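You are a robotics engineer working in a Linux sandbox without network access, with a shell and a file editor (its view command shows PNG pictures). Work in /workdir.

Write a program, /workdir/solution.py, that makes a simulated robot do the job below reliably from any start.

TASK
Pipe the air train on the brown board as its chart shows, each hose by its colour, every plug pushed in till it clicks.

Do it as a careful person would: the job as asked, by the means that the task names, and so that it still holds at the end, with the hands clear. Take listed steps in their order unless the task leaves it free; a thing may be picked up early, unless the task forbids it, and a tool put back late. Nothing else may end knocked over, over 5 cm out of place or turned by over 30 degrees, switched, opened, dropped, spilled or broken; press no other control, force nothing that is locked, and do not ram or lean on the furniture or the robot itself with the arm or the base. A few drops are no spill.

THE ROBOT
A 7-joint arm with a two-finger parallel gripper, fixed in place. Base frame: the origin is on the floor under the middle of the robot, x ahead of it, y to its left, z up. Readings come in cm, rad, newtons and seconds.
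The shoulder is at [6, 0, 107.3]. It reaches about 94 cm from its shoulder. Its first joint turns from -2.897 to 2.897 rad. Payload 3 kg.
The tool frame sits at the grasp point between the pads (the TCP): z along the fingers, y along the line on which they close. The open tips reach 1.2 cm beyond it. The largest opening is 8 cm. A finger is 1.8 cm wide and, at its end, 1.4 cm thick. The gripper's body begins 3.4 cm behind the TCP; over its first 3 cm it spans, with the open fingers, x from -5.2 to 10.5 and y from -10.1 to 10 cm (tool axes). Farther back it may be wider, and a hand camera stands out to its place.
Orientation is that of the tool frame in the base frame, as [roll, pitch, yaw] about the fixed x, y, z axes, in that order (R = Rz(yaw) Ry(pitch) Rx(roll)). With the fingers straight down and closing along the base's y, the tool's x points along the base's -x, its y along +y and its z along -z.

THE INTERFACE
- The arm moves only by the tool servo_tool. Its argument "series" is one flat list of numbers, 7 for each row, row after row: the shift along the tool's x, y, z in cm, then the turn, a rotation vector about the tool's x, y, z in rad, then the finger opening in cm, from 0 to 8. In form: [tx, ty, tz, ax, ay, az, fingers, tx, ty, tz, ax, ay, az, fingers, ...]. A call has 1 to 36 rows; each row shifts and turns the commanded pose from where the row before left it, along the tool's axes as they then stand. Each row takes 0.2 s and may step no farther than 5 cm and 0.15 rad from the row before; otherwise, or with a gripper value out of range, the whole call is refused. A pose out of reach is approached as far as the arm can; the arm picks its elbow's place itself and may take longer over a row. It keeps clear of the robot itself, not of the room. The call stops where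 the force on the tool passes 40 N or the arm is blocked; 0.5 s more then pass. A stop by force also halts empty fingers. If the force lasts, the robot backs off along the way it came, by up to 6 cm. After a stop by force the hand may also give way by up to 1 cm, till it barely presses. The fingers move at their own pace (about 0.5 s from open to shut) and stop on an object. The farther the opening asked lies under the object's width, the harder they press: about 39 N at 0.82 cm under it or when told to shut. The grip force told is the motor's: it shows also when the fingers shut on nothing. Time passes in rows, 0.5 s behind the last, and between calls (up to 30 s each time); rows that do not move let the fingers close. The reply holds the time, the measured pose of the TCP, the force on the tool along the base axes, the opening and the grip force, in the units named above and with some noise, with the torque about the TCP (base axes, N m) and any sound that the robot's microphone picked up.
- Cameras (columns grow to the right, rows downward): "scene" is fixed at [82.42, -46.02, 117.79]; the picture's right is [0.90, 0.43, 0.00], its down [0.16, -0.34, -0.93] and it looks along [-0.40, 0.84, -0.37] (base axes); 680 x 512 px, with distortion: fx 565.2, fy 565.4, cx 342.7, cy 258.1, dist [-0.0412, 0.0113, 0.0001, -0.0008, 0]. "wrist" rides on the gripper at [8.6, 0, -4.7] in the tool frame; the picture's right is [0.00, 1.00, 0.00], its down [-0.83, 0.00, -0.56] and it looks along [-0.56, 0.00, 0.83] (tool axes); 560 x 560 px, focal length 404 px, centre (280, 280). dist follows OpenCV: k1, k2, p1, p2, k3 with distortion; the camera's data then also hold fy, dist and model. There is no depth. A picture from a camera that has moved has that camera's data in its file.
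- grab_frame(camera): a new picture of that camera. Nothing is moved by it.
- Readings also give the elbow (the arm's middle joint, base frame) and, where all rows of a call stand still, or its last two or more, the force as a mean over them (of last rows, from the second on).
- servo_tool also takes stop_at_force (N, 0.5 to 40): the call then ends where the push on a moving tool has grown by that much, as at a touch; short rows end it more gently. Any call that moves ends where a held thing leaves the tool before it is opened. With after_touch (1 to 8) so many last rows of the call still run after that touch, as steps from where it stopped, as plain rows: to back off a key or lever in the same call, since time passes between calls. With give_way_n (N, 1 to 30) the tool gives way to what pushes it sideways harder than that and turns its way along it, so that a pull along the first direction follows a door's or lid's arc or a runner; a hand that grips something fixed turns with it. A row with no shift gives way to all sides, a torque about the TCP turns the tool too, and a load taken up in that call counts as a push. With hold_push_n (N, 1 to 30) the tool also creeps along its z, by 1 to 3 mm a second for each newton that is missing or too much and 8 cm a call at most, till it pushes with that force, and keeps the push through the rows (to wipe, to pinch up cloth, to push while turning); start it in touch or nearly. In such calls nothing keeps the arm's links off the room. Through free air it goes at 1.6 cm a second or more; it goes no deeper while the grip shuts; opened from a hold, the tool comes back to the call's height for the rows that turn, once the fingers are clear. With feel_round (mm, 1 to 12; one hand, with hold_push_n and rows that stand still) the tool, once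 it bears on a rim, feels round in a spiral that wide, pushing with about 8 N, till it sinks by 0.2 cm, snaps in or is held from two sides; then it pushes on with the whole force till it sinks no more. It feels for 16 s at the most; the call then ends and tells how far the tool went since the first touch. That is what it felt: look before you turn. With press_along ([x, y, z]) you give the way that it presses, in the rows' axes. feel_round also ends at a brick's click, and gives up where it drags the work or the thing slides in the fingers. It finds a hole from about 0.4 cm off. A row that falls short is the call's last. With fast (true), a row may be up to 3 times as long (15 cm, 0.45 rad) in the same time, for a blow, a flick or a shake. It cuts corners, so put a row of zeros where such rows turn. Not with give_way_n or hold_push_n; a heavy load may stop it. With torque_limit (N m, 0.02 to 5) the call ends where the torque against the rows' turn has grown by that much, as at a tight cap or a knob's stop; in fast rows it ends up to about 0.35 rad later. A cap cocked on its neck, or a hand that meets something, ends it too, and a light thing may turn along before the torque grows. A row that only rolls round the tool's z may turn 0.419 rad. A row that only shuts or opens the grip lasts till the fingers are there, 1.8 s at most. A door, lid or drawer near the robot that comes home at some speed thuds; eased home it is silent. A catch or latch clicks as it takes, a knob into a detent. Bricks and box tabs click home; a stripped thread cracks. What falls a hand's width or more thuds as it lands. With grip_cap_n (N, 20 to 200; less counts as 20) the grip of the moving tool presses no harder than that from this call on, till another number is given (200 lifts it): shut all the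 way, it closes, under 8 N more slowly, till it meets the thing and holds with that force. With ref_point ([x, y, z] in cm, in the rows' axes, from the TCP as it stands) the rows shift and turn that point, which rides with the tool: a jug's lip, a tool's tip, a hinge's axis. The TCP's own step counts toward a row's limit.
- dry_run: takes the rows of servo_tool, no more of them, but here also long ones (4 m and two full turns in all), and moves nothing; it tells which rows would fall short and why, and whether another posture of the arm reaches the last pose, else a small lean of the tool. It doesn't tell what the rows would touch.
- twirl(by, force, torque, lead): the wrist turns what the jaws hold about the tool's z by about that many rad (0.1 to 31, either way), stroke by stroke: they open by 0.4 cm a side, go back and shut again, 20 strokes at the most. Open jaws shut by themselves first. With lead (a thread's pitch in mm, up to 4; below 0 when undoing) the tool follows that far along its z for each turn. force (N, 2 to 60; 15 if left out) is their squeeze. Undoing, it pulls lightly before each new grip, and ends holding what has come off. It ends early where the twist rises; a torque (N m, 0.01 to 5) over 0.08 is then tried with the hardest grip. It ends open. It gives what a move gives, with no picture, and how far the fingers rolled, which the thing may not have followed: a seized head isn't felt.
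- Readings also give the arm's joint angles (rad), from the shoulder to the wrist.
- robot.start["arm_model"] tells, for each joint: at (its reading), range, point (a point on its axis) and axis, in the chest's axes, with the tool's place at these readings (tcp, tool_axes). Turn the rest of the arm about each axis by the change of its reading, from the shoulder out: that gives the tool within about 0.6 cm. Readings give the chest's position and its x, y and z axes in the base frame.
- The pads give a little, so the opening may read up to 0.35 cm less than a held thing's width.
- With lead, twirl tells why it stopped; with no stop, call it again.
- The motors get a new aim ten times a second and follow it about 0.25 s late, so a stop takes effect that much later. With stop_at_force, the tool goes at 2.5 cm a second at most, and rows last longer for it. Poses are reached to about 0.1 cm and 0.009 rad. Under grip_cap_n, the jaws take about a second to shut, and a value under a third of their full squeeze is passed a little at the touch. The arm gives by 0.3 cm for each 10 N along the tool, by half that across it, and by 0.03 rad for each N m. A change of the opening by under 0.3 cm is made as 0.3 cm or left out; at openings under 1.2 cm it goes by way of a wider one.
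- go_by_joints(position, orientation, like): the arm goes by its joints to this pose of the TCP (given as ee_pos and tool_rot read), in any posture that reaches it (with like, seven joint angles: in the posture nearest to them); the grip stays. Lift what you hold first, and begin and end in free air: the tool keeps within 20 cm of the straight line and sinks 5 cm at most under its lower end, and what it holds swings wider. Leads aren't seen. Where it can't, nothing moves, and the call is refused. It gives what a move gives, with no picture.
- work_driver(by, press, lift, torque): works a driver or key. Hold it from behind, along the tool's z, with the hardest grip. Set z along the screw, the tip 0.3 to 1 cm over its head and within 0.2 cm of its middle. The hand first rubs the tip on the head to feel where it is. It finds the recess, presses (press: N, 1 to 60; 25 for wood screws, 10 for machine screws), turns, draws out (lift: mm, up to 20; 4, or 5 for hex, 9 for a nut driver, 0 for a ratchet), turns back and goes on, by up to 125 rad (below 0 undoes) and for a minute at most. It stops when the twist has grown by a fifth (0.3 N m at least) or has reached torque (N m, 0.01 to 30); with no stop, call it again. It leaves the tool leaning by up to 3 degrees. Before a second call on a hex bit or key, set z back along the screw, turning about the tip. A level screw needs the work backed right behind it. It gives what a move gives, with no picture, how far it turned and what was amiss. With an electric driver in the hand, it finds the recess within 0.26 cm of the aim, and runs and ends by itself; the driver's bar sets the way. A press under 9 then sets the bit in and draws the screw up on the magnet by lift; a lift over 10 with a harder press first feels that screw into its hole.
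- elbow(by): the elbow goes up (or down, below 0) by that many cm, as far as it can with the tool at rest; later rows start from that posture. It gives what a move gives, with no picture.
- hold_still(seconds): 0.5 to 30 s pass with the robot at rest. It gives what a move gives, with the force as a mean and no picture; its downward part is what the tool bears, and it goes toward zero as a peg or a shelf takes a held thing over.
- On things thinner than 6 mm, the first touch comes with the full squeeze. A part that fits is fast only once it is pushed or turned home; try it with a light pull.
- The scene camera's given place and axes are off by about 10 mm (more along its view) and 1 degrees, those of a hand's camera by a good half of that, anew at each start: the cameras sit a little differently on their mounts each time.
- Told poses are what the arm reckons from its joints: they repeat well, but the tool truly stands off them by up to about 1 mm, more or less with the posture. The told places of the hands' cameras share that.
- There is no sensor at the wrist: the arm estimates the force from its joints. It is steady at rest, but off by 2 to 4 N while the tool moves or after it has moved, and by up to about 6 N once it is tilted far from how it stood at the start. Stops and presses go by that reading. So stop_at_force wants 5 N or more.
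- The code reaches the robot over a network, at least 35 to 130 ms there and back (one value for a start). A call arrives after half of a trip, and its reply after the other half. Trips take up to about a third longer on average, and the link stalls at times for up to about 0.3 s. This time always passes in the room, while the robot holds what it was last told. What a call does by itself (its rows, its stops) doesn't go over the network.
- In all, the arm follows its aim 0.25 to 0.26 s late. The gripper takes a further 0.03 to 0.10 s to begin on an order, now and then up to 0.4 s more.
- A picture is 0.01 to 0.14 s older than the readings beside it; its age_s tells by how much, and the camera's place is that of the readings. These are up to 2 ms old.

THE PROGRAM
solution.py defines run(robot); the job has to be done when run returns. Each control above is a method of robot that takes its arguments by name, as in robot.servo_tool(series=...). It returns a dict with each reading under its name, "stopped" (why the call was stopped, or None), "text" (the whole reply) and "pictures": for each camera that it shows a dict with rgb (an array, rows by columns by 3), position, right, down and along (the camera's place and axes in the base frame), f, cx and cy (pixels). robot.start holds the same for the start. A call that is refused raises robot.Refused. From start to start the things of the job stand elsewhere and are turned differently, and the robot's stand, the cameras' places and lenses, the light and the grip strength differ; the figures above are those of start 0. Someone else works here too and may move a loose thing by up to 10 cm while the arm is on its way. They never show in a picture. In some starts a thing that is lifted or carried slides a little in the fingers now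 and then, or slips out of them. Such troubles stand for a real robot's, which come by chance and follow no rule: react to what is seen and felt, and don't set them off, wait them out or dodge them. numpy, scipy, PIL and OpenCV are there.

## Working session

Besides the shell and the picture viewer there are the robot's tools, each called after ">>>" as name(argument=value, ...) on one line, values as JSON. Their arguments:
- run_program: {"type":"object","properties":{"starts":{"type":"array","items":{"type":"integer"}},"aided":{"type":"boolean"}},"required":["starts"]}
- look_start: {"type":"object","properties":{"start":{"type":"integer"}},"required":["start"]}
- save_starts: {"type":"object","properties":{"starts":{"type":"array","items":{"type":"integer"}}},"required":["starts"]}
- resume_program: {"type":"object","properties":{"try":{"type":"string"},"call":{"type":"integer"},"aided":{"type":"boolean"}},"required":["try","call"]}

Start 0 reads:
clock: 0.0
ee_pos: [38.89, 13.74, 107.7]
tool_rot: [3.142, 0.0, 3.141]
force: [0.0, 0.0, 0.0]
ft_torque: [0.0, 0.0, 0.0]
opening: 8.0
grip_force: 0.0
joint angles: [0.421, -0.607, -0.023, 2.635, -0.014, 1.114, 0.408]
elbow: [-4.2, -4.79, 138.0]
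chest position: [0.01, -0.0, 107.3]
chest axes: [[1.0, 0.0, 0.0], [0.0, 1.0, 0.0], [0.0, 0.0, 1.0]]
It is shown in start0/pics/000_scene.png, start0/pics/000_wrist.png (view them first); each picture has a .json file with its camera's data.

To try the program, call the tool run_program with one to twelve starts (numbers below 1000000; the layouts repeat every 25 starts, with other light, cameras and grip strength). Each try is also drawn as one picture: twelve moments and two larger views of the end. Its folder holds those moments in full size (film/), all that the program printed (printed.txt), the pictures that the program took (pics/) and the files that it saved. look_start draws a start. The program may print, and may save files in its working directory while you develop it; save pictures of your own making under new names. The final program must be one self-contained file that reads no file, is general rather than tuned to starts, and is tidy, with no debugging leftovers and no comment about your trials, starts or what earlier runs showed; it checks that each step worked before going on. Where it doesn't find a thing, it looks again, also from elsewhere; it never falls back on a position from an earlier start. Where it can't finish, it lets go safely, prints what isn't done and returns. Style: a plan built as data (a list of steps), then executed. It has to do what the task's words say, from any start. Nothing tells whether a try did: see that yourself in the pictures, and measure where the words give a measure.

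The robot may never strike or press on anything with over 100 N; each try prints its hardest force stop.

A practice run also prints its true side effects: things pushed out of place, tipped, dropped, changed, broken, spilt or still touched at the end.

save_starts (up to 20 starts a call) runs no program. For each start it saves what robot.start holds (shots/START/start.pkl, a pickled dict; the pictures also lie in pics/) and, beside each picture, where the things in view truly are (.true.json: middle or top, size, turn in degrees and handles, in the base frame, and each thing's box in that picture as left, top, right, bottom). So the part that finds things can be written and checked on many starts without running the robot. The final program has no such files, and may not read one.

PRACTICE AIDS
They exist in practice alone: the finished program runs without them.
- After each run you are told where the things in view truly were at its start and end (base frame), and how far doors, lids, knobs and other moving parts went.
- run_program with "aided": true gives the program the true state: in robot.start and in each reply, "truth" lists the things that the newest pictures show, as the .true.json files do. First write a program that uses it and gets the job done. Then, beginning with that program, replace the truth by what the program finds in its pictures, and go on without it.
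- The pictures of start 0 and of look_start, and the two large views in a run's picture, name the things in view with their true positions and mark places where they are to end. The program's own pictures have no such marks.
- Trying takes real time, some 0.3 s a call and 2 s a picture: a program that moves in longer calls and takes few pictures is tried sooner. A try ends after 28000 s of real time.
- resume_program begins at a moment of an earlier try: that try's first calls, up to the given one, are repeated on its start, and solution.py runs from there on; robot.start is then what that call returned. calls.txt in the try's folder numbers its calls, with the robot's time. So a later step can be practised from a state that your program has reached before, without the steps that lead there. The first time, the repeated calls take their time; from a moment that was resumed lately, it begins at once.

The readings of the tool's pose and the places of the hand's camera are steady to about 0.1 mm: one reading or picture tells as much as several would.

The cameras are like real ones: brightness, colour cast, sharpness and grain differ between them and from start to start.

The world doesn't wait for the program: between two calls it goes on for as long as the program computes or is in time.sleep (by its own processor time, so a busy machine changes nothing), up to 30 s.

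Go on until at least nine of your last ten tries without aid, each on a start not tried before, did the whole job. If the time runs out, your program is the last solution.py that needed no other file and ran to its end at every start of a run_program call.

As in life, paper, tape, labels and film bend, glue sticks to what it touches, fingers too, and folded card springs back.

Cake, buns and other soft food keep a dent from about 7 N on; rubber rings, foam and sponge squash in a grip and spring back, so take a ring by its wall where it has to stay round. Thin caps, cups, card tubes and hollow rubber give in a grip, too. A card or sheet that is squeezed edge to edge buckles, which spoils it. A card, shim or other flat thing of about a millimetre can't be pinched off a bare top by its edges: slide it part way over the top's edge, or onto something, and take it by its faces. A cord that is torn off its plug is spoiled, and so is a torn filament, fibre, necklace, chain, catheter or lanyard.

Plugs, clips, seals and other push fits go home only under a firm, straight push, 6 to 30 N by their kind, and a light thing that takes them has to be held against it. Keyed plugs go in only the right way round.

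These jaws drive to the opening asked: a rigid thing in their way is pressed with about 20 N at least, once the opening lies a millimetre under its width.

```bash
cd /workdir; ls -laR . | head -50; cat start0/pics/*.json; nproc; python3 --version
```

```text
.:
total 16
drwxr-xr-x  4 agent agent 4096 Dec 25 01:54 .
drwxr-xr-x 22 root  root  4096 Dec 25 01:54 ..
drwxr-xr-x  2 agent agent 4096 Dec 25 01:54 pics
drwxr-xr-x  3 agent agent 4096 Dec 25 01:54 start0

./pics:
total 8
drwxr-xr-x 2 agent agent 4096 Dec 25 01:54 .
drwxr-xr-x 4 agent agent 4096 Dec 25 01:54 ..

./start0:
total 12
drwxr-xr-x 3 agent agent 4096 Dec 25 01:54 .
drwxr-xr-x 4 agent agent 4096 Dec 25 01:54 ..
drwxr-xr-x 2 agent agent 4096 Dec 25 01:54 pics

./start0/pics:
total 988
drwxr-xr-x 2 agent agent   4096 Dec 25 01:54 .
drwxr-xr-x 3 agent agent   4096 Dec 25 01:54 ..
-rw-r--r-- 1 agent agent    272 Jan  1  1970 000_scene.json
-rw-r--r-- 1 agent agent 544981 Jan  1  1970 000_scene.png
-rw-r--r-- 1 agent agent    195 Jan  1  1970 000_wrist.json
-rw-r--r-- 1 agent agent 444281 Jan  1  1970 000_wrist.png
{"position": [82.42, -46.02, 117.79], "right": [0.9027, 0.4303, 0.0], "down": [0.16, -0.3356, -0.9283], "along": [-0.3994, 0.838, -0.3718], "f": 565.2, "cx": 342.7, "cy": 258.1, "fy": 565.4, "dist": [-0.0412, 0.0113, 0.0001, -0.0008, 0], "model": "radial", "age_s": 0.028}{"position": [30.33, 13.67, 112.47], "right": [0.0004, 1.0, -0.0003], "down": [0.8274, -0.0003, 0.5616], "along": [0.5616, -0.0004, -0.8274], "f": 403.9, "cx": 280.0, "cy": 280.0, "age_s": 0.031}2
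Python 3.13.15
```

View /workdir/start0/pics/000_scene.png

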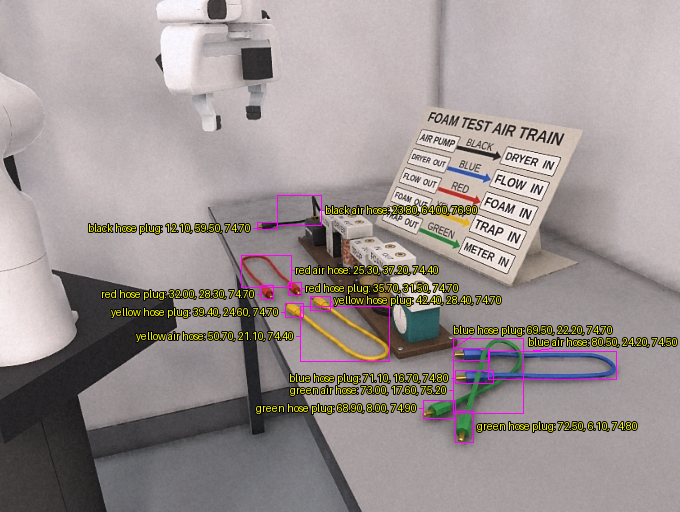

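View /workdir/start0/pics/000_wrist.png

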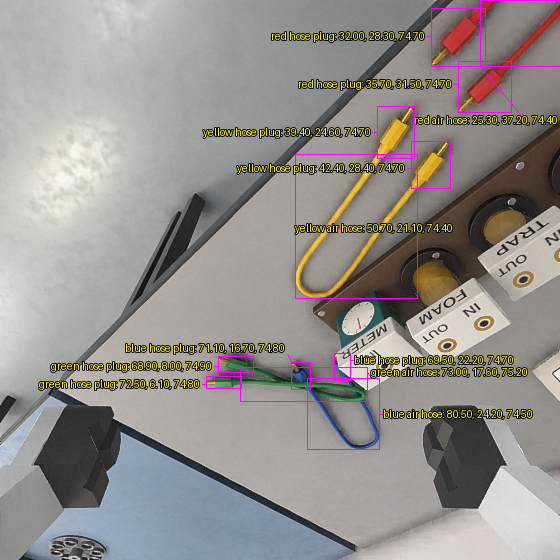

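>>> save_starts(starts=[0,1,2,3,4,5,6,7,8,9,10,11])

```text
shots/0: start.pkl, pics/000_scene.true.json, pics/000_wrist.true.json
shots/1: start.pkl, pics/000_scene.true.json, pics/000_wrist.true.json
shots/2: start.pkl, pics/000_scene.true.json, pics/000_wrist.true.json
shots/3: start.pkl, pics/000_scene.true.json, pics/000_wrist.true.json
shots/4: start.pkl, pics/000_scene.true.json, pics/000_wrist.true.json
shots/5: start.pkl, pics/000_scene.true.json, pics/000_wrist.true.json
shots/6: start.pkl, pics/000_scene.true.json, pics/000_wrist.true.json
shots/7: start.pkl, pics/000_scene.true.json, pics/000_wrist.true.json
shots/8: start.pkl, pics/000_scene.true.json, pics/000_wrist.true.json
shots/9: start.pkl, pics/000_scene.true.json, pics/000_wrist.true.json
shots/10: start.pkl, pics/000_scene.true.json, pics/000_wrist.true.json
shots/11: start.pkl, pics/000_scene.true.json, pics/000_wrist.true.json
```

>>> look_start(start=1)

```text
clock: 0.0
ee_pos: [42.54, 7.02, 107.42]
tool_rot: [3.142, 0.0, -3.14]
force: [0.0, 0.0, 0.0]
ft_torque: [0.0, 0.0, 0.0]
opening: 8.0
grip_force: 0.1
joint angles: [0.178, -0.55, 0.01, 2.601, 0.005, 1.091, 0.183]
elbow: [-3.27, -1.61, 138.62]
chest position: [0.0, -0.0, 107.3]
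chest axes: [[1.0, 0.0, 0.0], [0.0, 1.0, 0.0], [0.0, 0.0, 1.0]]
pictures: runs/002_start1/pics/000_scene.png, runs/002_start1/pics/000_wrist.png
```

```bash
cd /workdir; ls -R shots/0 runs; cat shots/0/pics/000_scene.true.json; echo; cat shots/0/pics/000_wrist.true.json; python3 -c "
import pickle
d=pickle.load(open('shots/0/start.pkl','rb'))
for k,v in d.items():
    if k=='pictures':
        for c,p in v.items(): print(c,{a:(b if a!='rgb' else b.shape) for a,b in p.items()})
    else: print(k,v)
"; pip list 2>/dev/null
```

```text
runs:
002_start1

runs/002_start1:
pics

runs/002_start1/pics:
000_scene.json
000_scene.png
000_wrist.json
000_wrist.png

shots/0:
pics
start.pkl

shots/0/pics:
000_scene.json
000_scene.png
000_scene.true.json
000_wrist.json
000_wrist.png
000_wrist.true.json
{"time_s": 0.0, "things": [{"name": "blue air hose", "centre": [80.5, 24.2, 74.5], "corners": [[73.2, 17.8, 74.9], [88.1, 26.3, 74.3], [86.7, 29.0, 74.3], [71.6, 23.2, 74.7]], "top_z": 74.9, "box": [488, 351, 616, 379]}, {"name": "blue hose plug", "centre": [71.1, 16.7, 74.8], "size": [1.5, 1.5, 4.8], "yaw": 25.0, "tilt": 88, "foot_top_z": [73.9, 75.6], "box": [455, 370, 493, 383]}, {"name": "blue hose plug", "centre": [69.5, 22.2, 74.7], "size": [1.5, 1.5, 4.8], "yaw": -93.0, "tilt": 90, "foot_top_z": [74.0, 75.5], "box": [453, 348, 489, 360]}, {"name": "red air hose", "centre": [25.3, 37.2, 74.4], "corners": [[18.4, 40.8, 74.3], [30.3, 29.8, 74.7], [34.0, 33.0, 74.7], [20.2, 43.3, 74.3]], "top_z": 74.7, "box": [241, 255, 291, 287]}, {"name": "red hose plug", "centre": [35.7, 31.5, 74.7], "size": [1.5, 1.5, 4.8], "yaw": 43.0, "tilt": 90, "foot_top_z": [74.0, 75.5], "box": [288, 282, 301, 295]}, {"name": "red hose plug", "centre": [32.0, 28.3, 74.7], "size": [1.5, 1.5, 4.8], "yaw": 42.0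, "tilt": 90, "foot_top_z": [74.0, 75.5], "box": [261, 285, 273, 299]}, {"name": "yellow air hose", "centre": [50.7, 21.1, 74.4], "corners": [[41.4, 23.5, 74.7], [55.9, 16.0, 74.3], [58.2, 18.9, 74.3], [44.4, 27.3, 74.7]], "top_z": 74.7, "box": [300, 306, 389, 361]}, {"name": "yellow hose plug", "centre": [39.4, 24.6, 74.7], "size": [1.5, 1.5, 4.8], "yaw": -125.0, "tilt": 90, "foot_top_z": [74.0, 75.5], "box": [285, 303, 303, 317]}, {"name": "yellow hose plug", "centre": [42.4, 28.4, 74.7], "size": [1.5, 1.5, 4.8], "yaw": -127.0, "tilt": 90, "foot_top_z": [74.0, 75.5], "box": [310, 296, 330, 310]}, {"name": "green air hose", "centre": [73.0, 17.6, 75.2], "corners": [[70.0, 10.0, 74.7], [72.3, 8.4, 74.9], [75.9, 24.8, 74.9], [73.2, 25.3, 76.1]], "top_z": 76.4, "box": [453, 338, 523, 413]}, {"name": "green hose plug", "centre": [72.5, 6.1, 74.8], "size": [1.5, 1.5, 4.8], "yaw": -1.0, "tilt": 88, "foot_top_z": [73.8, 75.9], "box": [455, 411, 473, 442]}, {"name": "green hose plug", "centre": [68.9, 8.0, 74.9], "size": [1.5, 1.5, 4.8], "yaw": -17.0, "tilt": 96, "foot_top_z": [73.7, 76.2], "box": [423, 400, 455, 418]}, {"name": "black air hose", "centre": [23.8, 64.0, 76.9], "corners": [[13.7, 61.3, 74.7], [27.9, 54.7, 81.6], [27.9, 69.2, 74.3], [22.3, 71.2, 74.3]], "top_z": 84.0, "box": [277, 195, 321, 225]}, {"name": "black hose plug", "centre": [12.1, 59.5, 74.7], "size": [1.5, 1.5, 4.8], "yaw": -55.0, "tilt": 90, "foot_top_z": [74.0, 75.5], "box": [257, 222, 277, 229]}]}
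{"time_s": 0.0, "things": [{"name": "blue air hose", "centre": [80.5, 24.2, 74.5], "corners": [[73.2, 17.8, 74.9], [88.1, 26.3, 74.3], [86.7, 29.0, 74.3], [71.6, 23.2, 74.7]], "top_z": 74.9, "box": [307, 378, 379, 449]}, {"name": "blue hose plug", "centre": [71.1, 16.7, 74.8], "size": [1.5, 1.5, 4.8], "yaw": 25.0, "tilt": 88, "foot_top_z": [73.9, 75.6], "box": [291, 362, 310, 389]}, {"name": "blue hose plug", "centre": [69.5, 22.2, 74.7], "size": [1.5, 1.5, 4.8], "yaw": -93.0, "tilt": 90, "foot_top_z": [74.0, 75.5], "box": [334, 353, 350, 380]}, {"name": "red air hose", "centre": [25.3, 37.2, 74.4], "corners": [[18.4, 40.8, 74.3], [30.3, 29.8, 74.7], [34.0, 33.0, 74.7], [20.2, 43.3, 74.3]], "top_z": 74.7, "box": [480, 0, 560, 66]}, {"name": "red hose plug", "centre": [35.7, 31.5, 74.7], "size": [1.5, 1.5, 4.8], "yaw": 43.0, "tilt": 90, "foot_top_z": [74.0, 75.5], "box": [458, 61, 511, 112]}, {"name": "red hose plug", "centre": [32.0, 28.3, 74.7], "size": [1.5, 1.5, 4.8], "yaw": 42.0, "tilt": 90, "foot_top_z": [74.0, 75.5], "box": [431, 8, 485, 66]}, {"name": "yellow air hose", "centre": [50.7, 21.1, 74.4], "corners": [[41.4, 23.5, 74.7], [55.9, 16.0, 74.3], [58.2, 18.9, 74.3], [44.4, 27.3, 74.7]], "top_z": 74.7, "box": [295, 154, 417, 298]}, {"name": "yellow hose plug", "centre": [39.4, 24.6, 74.7], "size": [1.5, 1.5, 4.8], "yaw": -125.0, "tilt": 90, "foot_top_z": [74.0, 75.5], "box": [377, 106, 414, 158]}, {"name": "yellow hose plug", "centre": [42.4, 28.4, 74.7], "size": [1.5, 1.5, 4.8], "yaw": -127.0, "tilt": 90, "foot_top_z": [74.0, 75.5], "box": [411, 141, 450, 188]}, {"name": "green air hose", "centre": [73.0, 17.6, 75.2], "corners": [[70.0, 10.0, 74.7], [72.3, 8.4, 74.9], [75.9, 24.8, 74.9], [73.2, 25.3, 76.1]], "top_z": 76.4, "box": [240, 367, 367, 401]}, {"name":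 "green hose plug", "centre": [72.5, 6.1, 74.8], "size": [1.5, 1.5, 4.8], "yaw": -1.0, "tilt": 88, "foot_top_z": [73.8, 75.9], "box": [206, 376, 241, 388]}, {"name": "green hose plug", "centre": [68.9, 8.0, 74.9], "size": [1.5, 1.5, 4.8], "yaw": -17.0, "tilt": 96, "foot_top_z": [73.7, 76.2], "box": [218, 356, 253, 372]}, {"name": "black air hose", "centre": [23.8, 64.0, 76.9], "corners": [[13.7, 61.3, 74.7], [27.9, 54.7, 81.6], [27.9, 69.2, 74.3], [22.3, 71.2, 74.3]], "top_z": 84.0}, {"name": "black hose plug", "centre": [12.1, 59.5, 74.7], "size": [1.5, 1.5, 4.8], "yaw": -55.0, "tilt": 90, "foot_top_z": [74.0, 75.5]}]}stopped None
text clock: 0.0
ee_pos: [38.89, 13.74, 107.7]
tool_rot: [3.142, 0.0, 3.141]
force: [0.0, 0.0, 0.0]
ft_torque: [0.0, 0.0, 0.0]
opening: 8.0
grip_force: 0.0
joint angles: [0.421, -0.607, -0.023, 2.635, -0.014, 1.114, 0.408]
elbow: [-4.2, -4.79, 138.0]
chest position: [0.01, -0.0, 107.3]
chest axes: [[1.0, 0.0, 0.0], [0.0, 1.0, 0.0], [0.0, 0.0, 1.0]]
clock 0.0
ee_pos [38.89, 13.74, 107.7]
tool_rot [3.142, 0.0, 3.141]
force [0.0, 0.0, 0.0]
ft_torque [0.0, 0.0, 0.0]
opening 8.0
grip_force 0.0
joint angles [0.421, -0.607, -0.023, 2.635, -0.014, 1.114, 0.408]
elbow [-4.2, -4.79, 138.0]
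chest position [0.01, -0.0, 107.3]
chest axes [[1.0, 0.0, 0.0], [0.0, 1.0, 0.0], [0.0, 0.0, 1.0]]
scene {'position': array([ 82.42, -46.02, 117.79]), 'right': array([0.9027, 0.4303, 0.    ]), 'down': array([ 0.16  , -0.3356, -0.9283]), 'along': array([-0.3994,  0.838 , -0.3718]), 'f': 565.2, 'cx': 342.7, 'cy': 258.1, 'fy': 565.4, 'dist': array([-0.0412,  0.0113,  0.0001, -0.0008,  0.    ]), 'model': 'radial', 'age_s': 0.028, 'rgb': (512, 680, 3)}
wrist {'position': array([ 30.33,  13.67, 112.47]), 'right': array([ 4.e-04,  1.e+00, -3.e-04]), 'down': array([ 8.274e-01, -3.000e-04,  5.616e-01]), 'along': array([ 5.616e-01, -4.000e-04, -8.274e-01]), 'f': 403.9, 'cx': 280.0, 'cy': 280.0, 'age_s': 0.031, 'rgb': (560, 560, 3)}
arm_model {'at': [0.4208, -0.60755, -0.02304, 2.63562, -0.01449, 1.113, 0.40858], 'range': [[-2.86234, 2.86234], [-1.72788, 1.72788], [-2.86234, 2.86234], [0.10472, 3.03687], [-2.86234, 2.86234], [-0.57596, 3.12414], [-3.64774, 2.07694]], 'point': [[6.0, 0.0, 0.0], [6.0, 0.0, 0.0], [-10.46, -7.37, 25.95], [-4.2, -4.78, 30.65], [30.81, 10.24, 21.1], [30.81, 10.24, 21.1], [38.88, 13.74, 10.4]], 'axis': [[0.0, 0.0, 1.0], [-0.4085, 0.9127, 0.0], [-0.521, -0.2332, 0.8211], [-0.3911, 0.9202, 0.0132], [0.8234, 0.3563, -0.4417], [-0.397, 0.9178, 0.0002], [0.0002, 0.0003, -1.0]], 'slides': [False, False, False, False, False, False, False], 'tcp': [38.89, 13.74, 0.4], 'tool_axes': [[-1.0, 0.0003, -0.0002], [0.0003, 1.0, 0.0003], [0.0002, 0.0003, -1.0]]}
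```

>>> save_starts(starts=[12,13,14])

```text
shots/12: start.pkl, pics/000_scene.true.json, pics/000_wrist.true.json
shots/13: start.pkl, pics/000_scene.true.json, pics/000_wrist.true.json
shots/14: start.pkl, pics/000_scene.true.json, pics/000_wrist.true.json
```

```bash
cd /workdir; mkdir -p tmp; python3 -c "
import pickle, cv2, numpy as np
for g in range(4):
    ims=[]
    for s in range(g*4,min(15,g*4+4)):
        d=pickle.load(open(f'shots/{s}/start.pkl','rb'))
        a=d['pictures']['scene']['rgb'].copy()
        print(s,a.shape,d['pictures']['wrist']['rgb'].shape,d['ee_pos'],d['pictures']['scene']['position'],d['pictures']['scene']['f'],d['pictures']['wrist']['f'],d['pictures']['wrist'].get('dist'))
        a=cv2.resize(a,(680,512))
        cv2.putText(a,str(s),(10,30),0,1,(255,0,0),2)
        ims.append(a)
    while len(ims)<4: ims.append(ims[0]*0)
    m=np.vstack([np.hstack(ims[:2]),np.hstack(ims[2:])])
    cv2.imwrite(f'tmp/sc{g}.png',m[...,::-1])
"
```

```text
0 (512, 680, 3) (560, 560, 3) [38.89, 13.74, 107.7] [ 82.42 -46.02 117.79] 565.2 403.9 None
1 (512, 680, 3) (560, 560, 3) [42.54, 7.02, 107.42] [  84.73 -133.88  225.61] 655.4 403.9 None
2 (512, 680, 3) (560, 560, 3) [52.18, -11.18, 109.98] [ -9.11  41.42 164.93] 446.2 403.9 None
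3 (512, 680, 3) (560, 560, 3) [33.21, 35.89, 110.09] [ 96.65 -41.75 162.88] 655.4 403.9 None
4 (512, 680, 3) (560, 560, 3) [12.44, 39.91, 110.73] [ 50.8  -37.51 163.7 ] 501.0 403.9 None
5 (512, 680, 3) (560, 560, 3) [43.24, 18.9, 107.7] [ 33.91 -79.41 218.77] 655.4 403.9 None
6 (512, 680, 3) (560, 560, 3) [14.08, 38.89, 105.34] [ 48.86 -57.65 140.77] 577.4 403.9 None
7 (512, 680, 3) (560, 560, 3) [38.85, 5.33, 107.32] [ -9.1   34.95 169.5 ] 468.3 403.9 None
8 (512, 680, 3) (560, 560, 3) [24.04, 44.78, 112.05] [ 77.31 -30.12 154.  ] 477.0 403.9 None
9 (512, 680, 3) (560, 560, 3) [23.16, 44.32, 108.08] [ 66.42 -36.71 157.03] 513.5 403.9 None
10 (512, 680, 3) (560, 560, 3) [36.73, 30.97, 102.58] [ 58.59 -69.1  167.97] 655.4 403.9 None
11 (512, 680, 3) (560, 560, 3) [37.8, 31.11, 102.34] [ 50.21 -62.27 112.44] 655.4 403.9 None
12 (512, 680, 3) (560, 560, 3) [16.53, 50.33, 111.29] [105.6  -71.65 211.24] 655.4 403.9 None
13 (512, 680, 3) (560, 560, 3) [51.9, -11.12, 110.01] [ 15.44  48.68 159.9 ] 531.7 403.9 None
14 (512, 680, 3) (560, 560, 3) [40.69, 6.0, 107.93] [ 83.12 -41.14 120.18] 575.9 403.9 None
```

View /workdir/tmp/sc0.png

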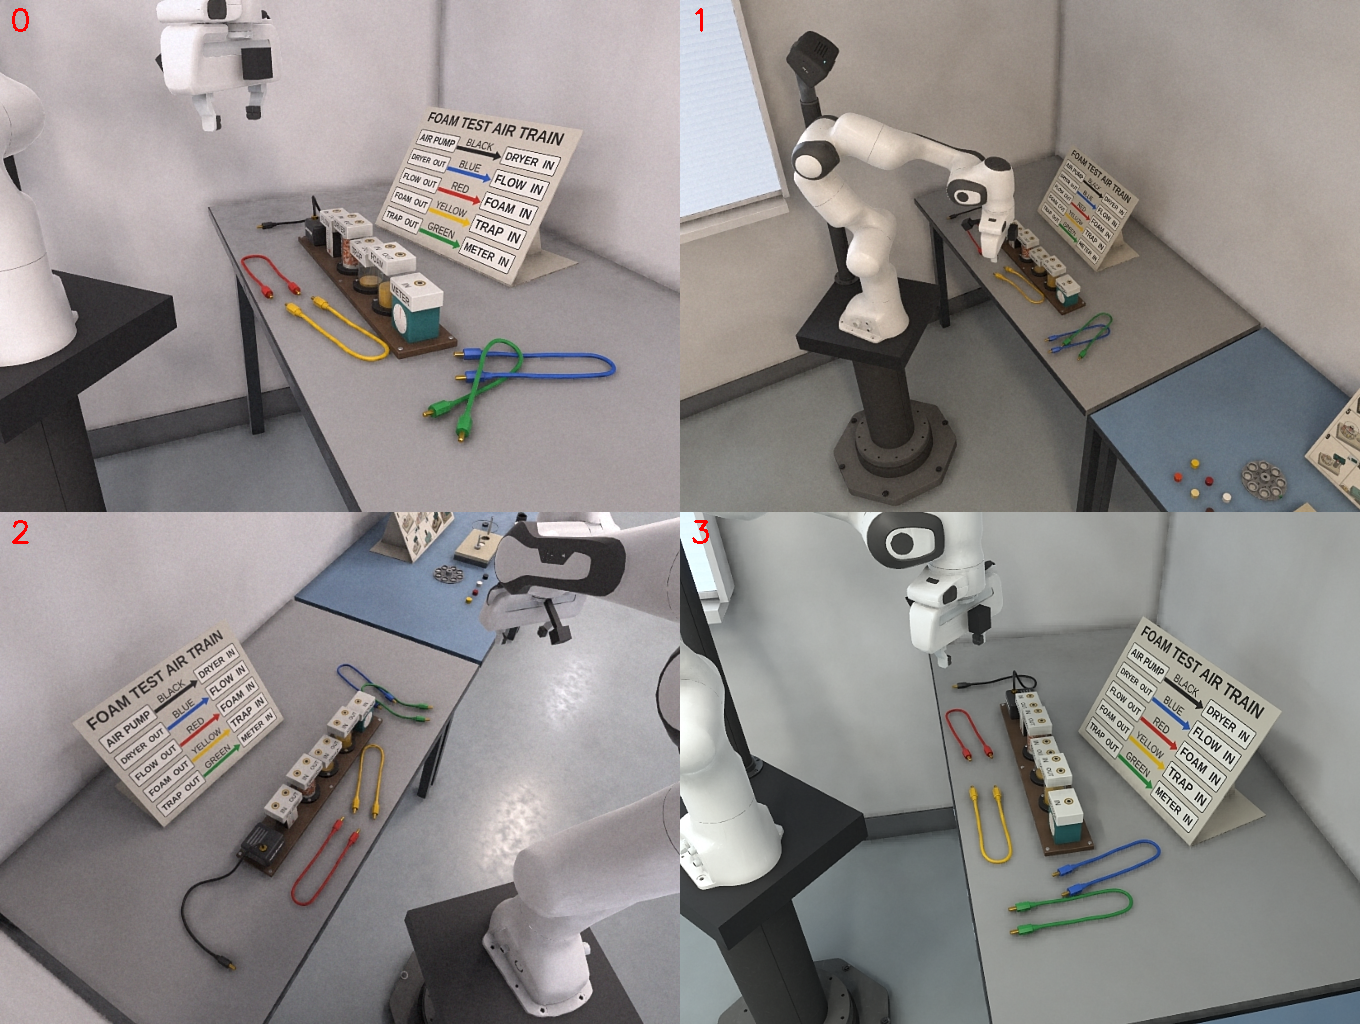

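View /workdir/tmp/sc1.png

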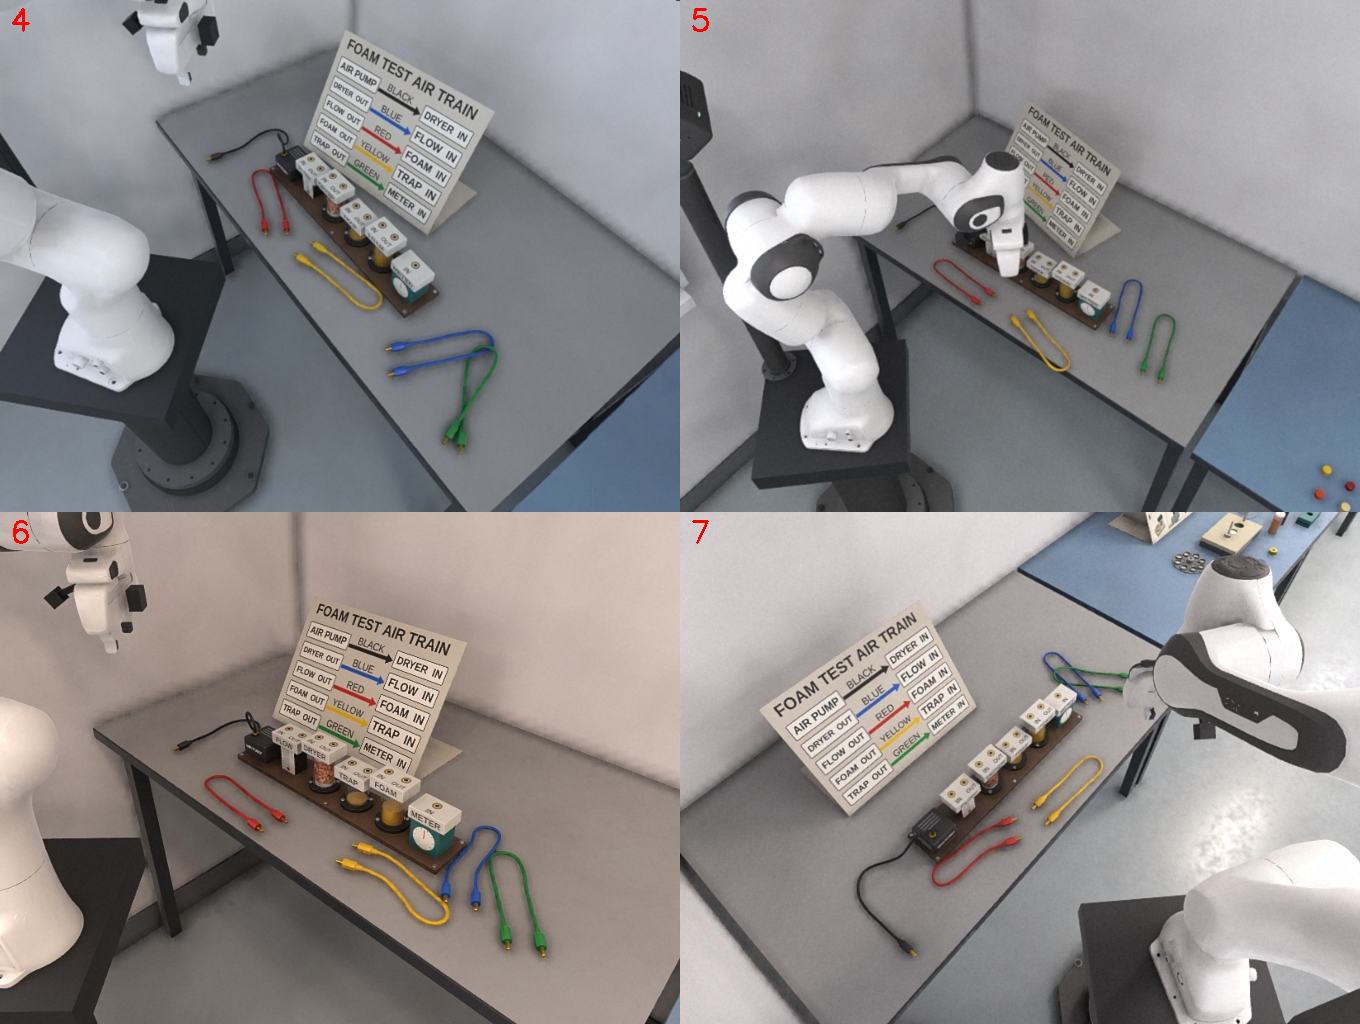

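View /workdir/tmp/sc2.png

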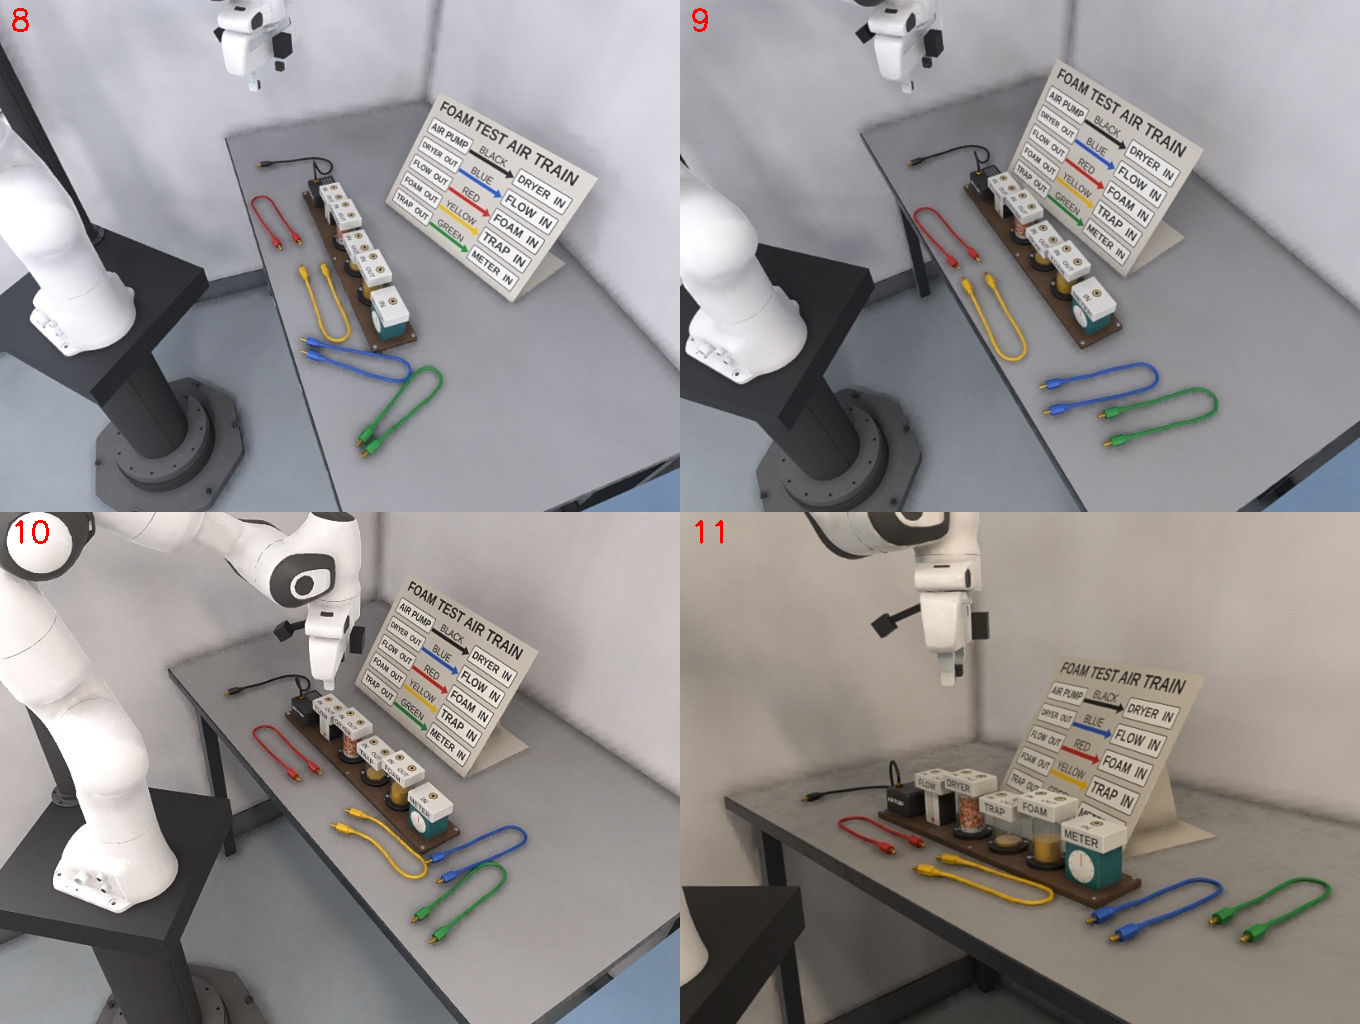

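View /workdir/tmp/sc3.png

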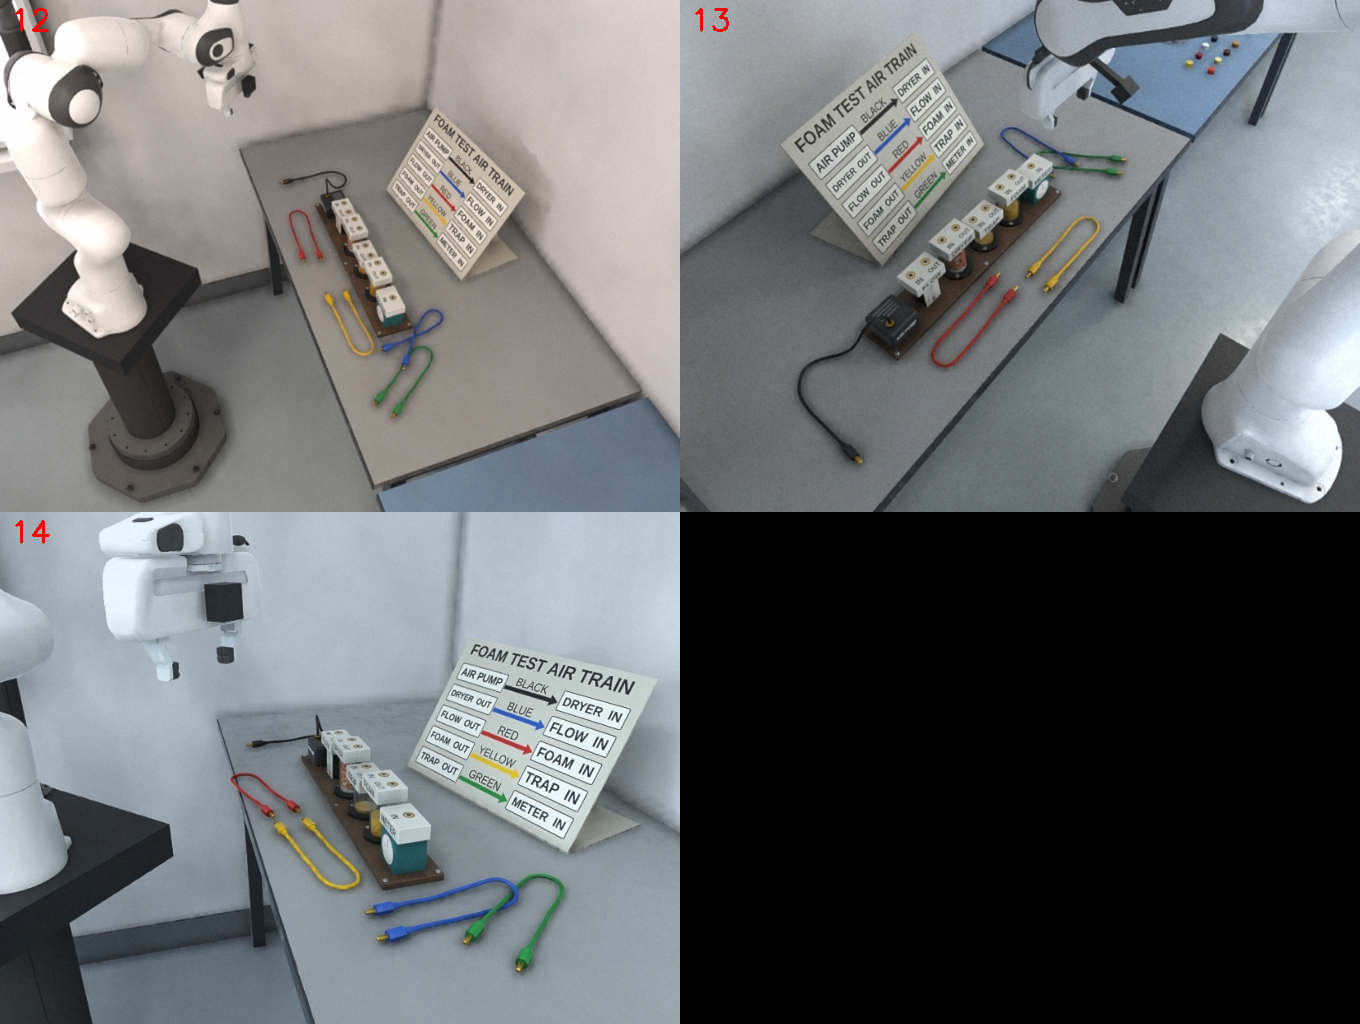

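```bash
cd /workdir; python3 -c "
import pickle, cv2, numpy as np, json
ims=[]
for s in range(6):
    d=pickle.load(open(f'shots/{s}/start.pkl','rb'))
    a=d['pictures']['wrist']['rgb'].copy()
    cv2.putText(a,str(s),(10,30),0,1,(255,0,0),2)
    ims.append(a)
m=np.vstack([np.hstack(ims[:3]),np.hstack(ims[3:])])
cv2.imwrite(f'tmp/w.png',m[...,::-1])
for s in range(15):
    t=json.load(open(f'shots/{s}/pics/000_scene.true.json'))
    d=pickle.load(open(f'shots/{s}/start.pkl','rb'))
    print(s,d['chest position'],[(x['name'][:3],x['centre']) for x in t['things'] if 'plug' in x['name']], set(x['name'] for x in t['things'] if 'hose' not in x['name']))
"
```

```text
0 [0.01, -0.0, 107.3] [('blu', [71.1, 16.7, 74.8]), ('blu', [69.5, 22.2, 74.7]), ('red', [35.7, 31.5, 74.7]), ('red', [32.0, 28.3, 74.7]), ('yel', [39.4, 24.6, 74.7]), ('yel', [42.4, 28.4, 74.7]), ('gre', [72.5, 6.1, 74.8]), ('gre', [68.9, 8.0, 74.9]), ('bla', [12.1, 59.5, 74.7])] set()
1 [0.0, -0.0, 107.3] [('blu', [61.3, 1.9, 74.7]), ('blu', [59.4, 6.4, 74.7]), ('red', [24.9, 41.9, 74.7]), ('yel', [34.9, 30.9, 74.7]), ('yel', [37.3, 35.1, 74.7]), ('gre', [69.9, 2.1, 74.8]), ('gre', [64.1, 5.9, 74.8]), ('bla', [7.5, 59.9, 74.7])] set()
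2 [0.01, 0.0, 107.3] [('blu', [74.7, 6.1, 74.7]), ('blu', [73.5, 10.9, 74.7]), ('red', [39.1, 30.6, 74.7]), ('red', [35.1, 27.8, 74.7]), ('yel', [40.6, 21.1, 74.7]), ('yel', [43.2, 25.2, 74.7]), ('gre', [69.1, -1.9, 74.7]), ('gre', [65.0, 0.5, 74.7]), ('bla', [15.4, 59.0, 74.7])] set()
3 [0.01, -0.0, 107.31] [('blu', [62.1, 27.5, 74.7]), ('blu', [58.3, 30.4, 74.7]), ('red', [25.5, 51.7, 74.7]), ('red', [22.2, 48.2, 74.7]), ('yel', [31.4, 38.4, 74.7]), ('yel', [35.4, 41.2, 74.7]), ('gre', [59.7, 15.5, 74.7]), ('gre', [56.6, 19.3, 74.7]), ('bla', [2.7, 70.7, 74.7])] set()
4 [-0.01, -0.02, 107.3] [('blu', [56.6, 2.5, 74.8]), ('blu', [55.7, 7.5, 74.8]), ('red', [28.2, 33.5, 74.7]), ('red', [23.4, 32.7, 74.7]), ('yel', [33.5, 25.2, 74.7]), ('yel', [36.5, 29.0, 74.7]), ('gre', [68.4, -8.6, 75.0]), ('gre', [66.6, -7.6, 74.8]), ('bla', [5.2, 53.3, 74.7])] set()
5 [-0.01, -0.01, 107.32] [('blu', [75.9, 14.7, 74.7]), ('blu', [71.9, 17.5, 74.7]), ('red', [40.3, 34.1, 74.7]), ('red', [36.1, 31.6, 74.7]), ('yel', [46.1, 23.7, 74.7]), ('yel', [50.7, 25.1, 74.7]), ('gre', [81.2, 1.8, 74.7]), ('gre', [77.3, 4.7, 74.7]), ('bla', [15.2, 63.6, 74.7])] set()
6 [0.01, 0.01, 107.31] [('blu', [72.6, 4.6, 74.8]), ('blu', [68.2, 6.4, 74.8]), ('red', [40.8, 26.4, 74.7]), ('red', [36.6, 23.9, 74.7]), ('yel', [53.1, 13.1, 74.7]), ('yel', [56.0, 17.1, 74.7]), ('gre', [80.1, -4.2, 74.7]), ('gre', [75.4, -2.8, 74.7]), ('bla', [18.0, 52.1, 74.7])] set()
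7 [-0.02, 0.02, 107.29] [('blu', [71.3, 9.3, 74.8]), ('blu', [70.0, 13.6, 74.8]), ('red', [35.8, 35.5, 74.7]), ('red', [31.0, 34.9, 74.7]), ('yel', [35.9, 25.4, 74.7]), ('yel', [40.0, 28.1, 74.7]), ('gre', [77.3, 0.2, 74.8]), ('gre', [72.4, 2.0, 74.8]), ('bla', [10.2, 56.8, 74.7])] set()
8 [-0.0, -0.0, 107.28] [('blu', [48.4, 14.6, 74.8]), ('blu', [50.0, 12.1, 74.8]), ('red', [30.8, 39.1, 74.7]), ('red', [27.4, 35.6, 74.7]), ('yel', [37.7, 30.3, 74.7]), ('yel', [41.6, 33.1, 74.7]), ('gre', [67.6, 0.5, 74.7]), ('gre', [65.8, 1.9, 74.7]), ('bla', [7.1, 61.5, 74.7])] set()
9 [0.0, 0.03, 107.32] [('blu', [61.9, 1.2, 74.7]), ('blu', [60.2, 5.7, 74.7]), ('red', [36.7, 31.0, 74.7]), ('red', [33.1, 27.7, 74.7]), ('yel', [38.1, 22.7, 74.7]), ('yel', [42.2, 25.2, 74.7]), ('gre', [72.8, -1.4, 74.7]), ('gre', [71.0, 3.1, 74.7]), ('bla', [11.8, 57.0, 74.7])] {'air train chart'}
10 [0.0, -0.0, 107.29] [('blu', [61.9, 9.4, 74.7]), ('blu', [59.4, 13.6, 74.8]), ('red', [31.3, 33.8, 74.7]), ('red', [27.4, 30.8, 74.7]), ('yel', [40.7, 17.6, 74.7]), ('yel', [42.5, 22.2, 74.7]), ('gre', [61.5, -3.2, 74.7]), ('gre', [58.1, 0.3, 74.7]), ('bla', [4.9, 57.9, 74.7])] {'air train chart'}
11 [-0.01, -0.0, 107.31] [('blu', [59.6, 7.3, 74.7]), ('blu', [57.2, 11.5, 74.7]), ('red', [29.8, 36.8, 74.7]), ('red', [25.7, 34.1, 74.7]), ('yel', [33.3, 25.5, 74.7]), ('yel', [36.2, 29.5, 74.7]), ('gre', [74.2, 6.9, 74.7]), ('gre', [71.7, 11.0, 74.7]), ('bla', [4.1, 61.9, 74.7])] {'air train chart'}
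12 [-0.0, 0.0, 107.3] [('blu', [80.1, 17.0, 75.5]), ('blu', [74.0, 19.2, 74.9]), ('red', [44.7, 40.3, 74.7]), ('red', [40.6, 37.7, 74.7]), ('yel', [54.1, 27.3, 74.7]), ('yel', [57.9, 30.3, 74.7]), ('gre', [83.2, 4.2, 74.7]), ('gre', [78.2, 5.2, 74.7]), ('bla', [21.1, 63.9, 74.7])] set()
13 [0.01, 0.0, 107.3] [('blu', [64.5, -35.0, 74.8]), ('blu', [66.6, -28.5, 74.7]), ('red', [57.4, 3.4, 74.7]), ('red', [52.6, 4.0, 74.7]), ('yel', [47.7, -2.9, 74.7]), ('yel', [52.6, -3.6, 74.7]), ('gre', [56.0, -42.3, 74.7]), ('gre', [54.4, -37.7, 74.7]), ('bla', [54.2, 43.3, 74.7])] set()
14 [0.01, -0.0, 107.3] [('blu', [62.4, 12.7, 74.8]), ('blu', [58.8, 16.7, 74.8]), ('red', [32.0, 36.7, 74.7]), ('red', [28.9, 32.9, 74.7]), ('yel', [34.5, 28.8, 74.7]), ('yel', [37.8, 32.3, 74.7]), ('gre', [77.6, 15.9, 74.7]), ('gre', [70.9, 17.8, 74.8]), ('bla', [6.4, 60.3, 74.7])] set()
```

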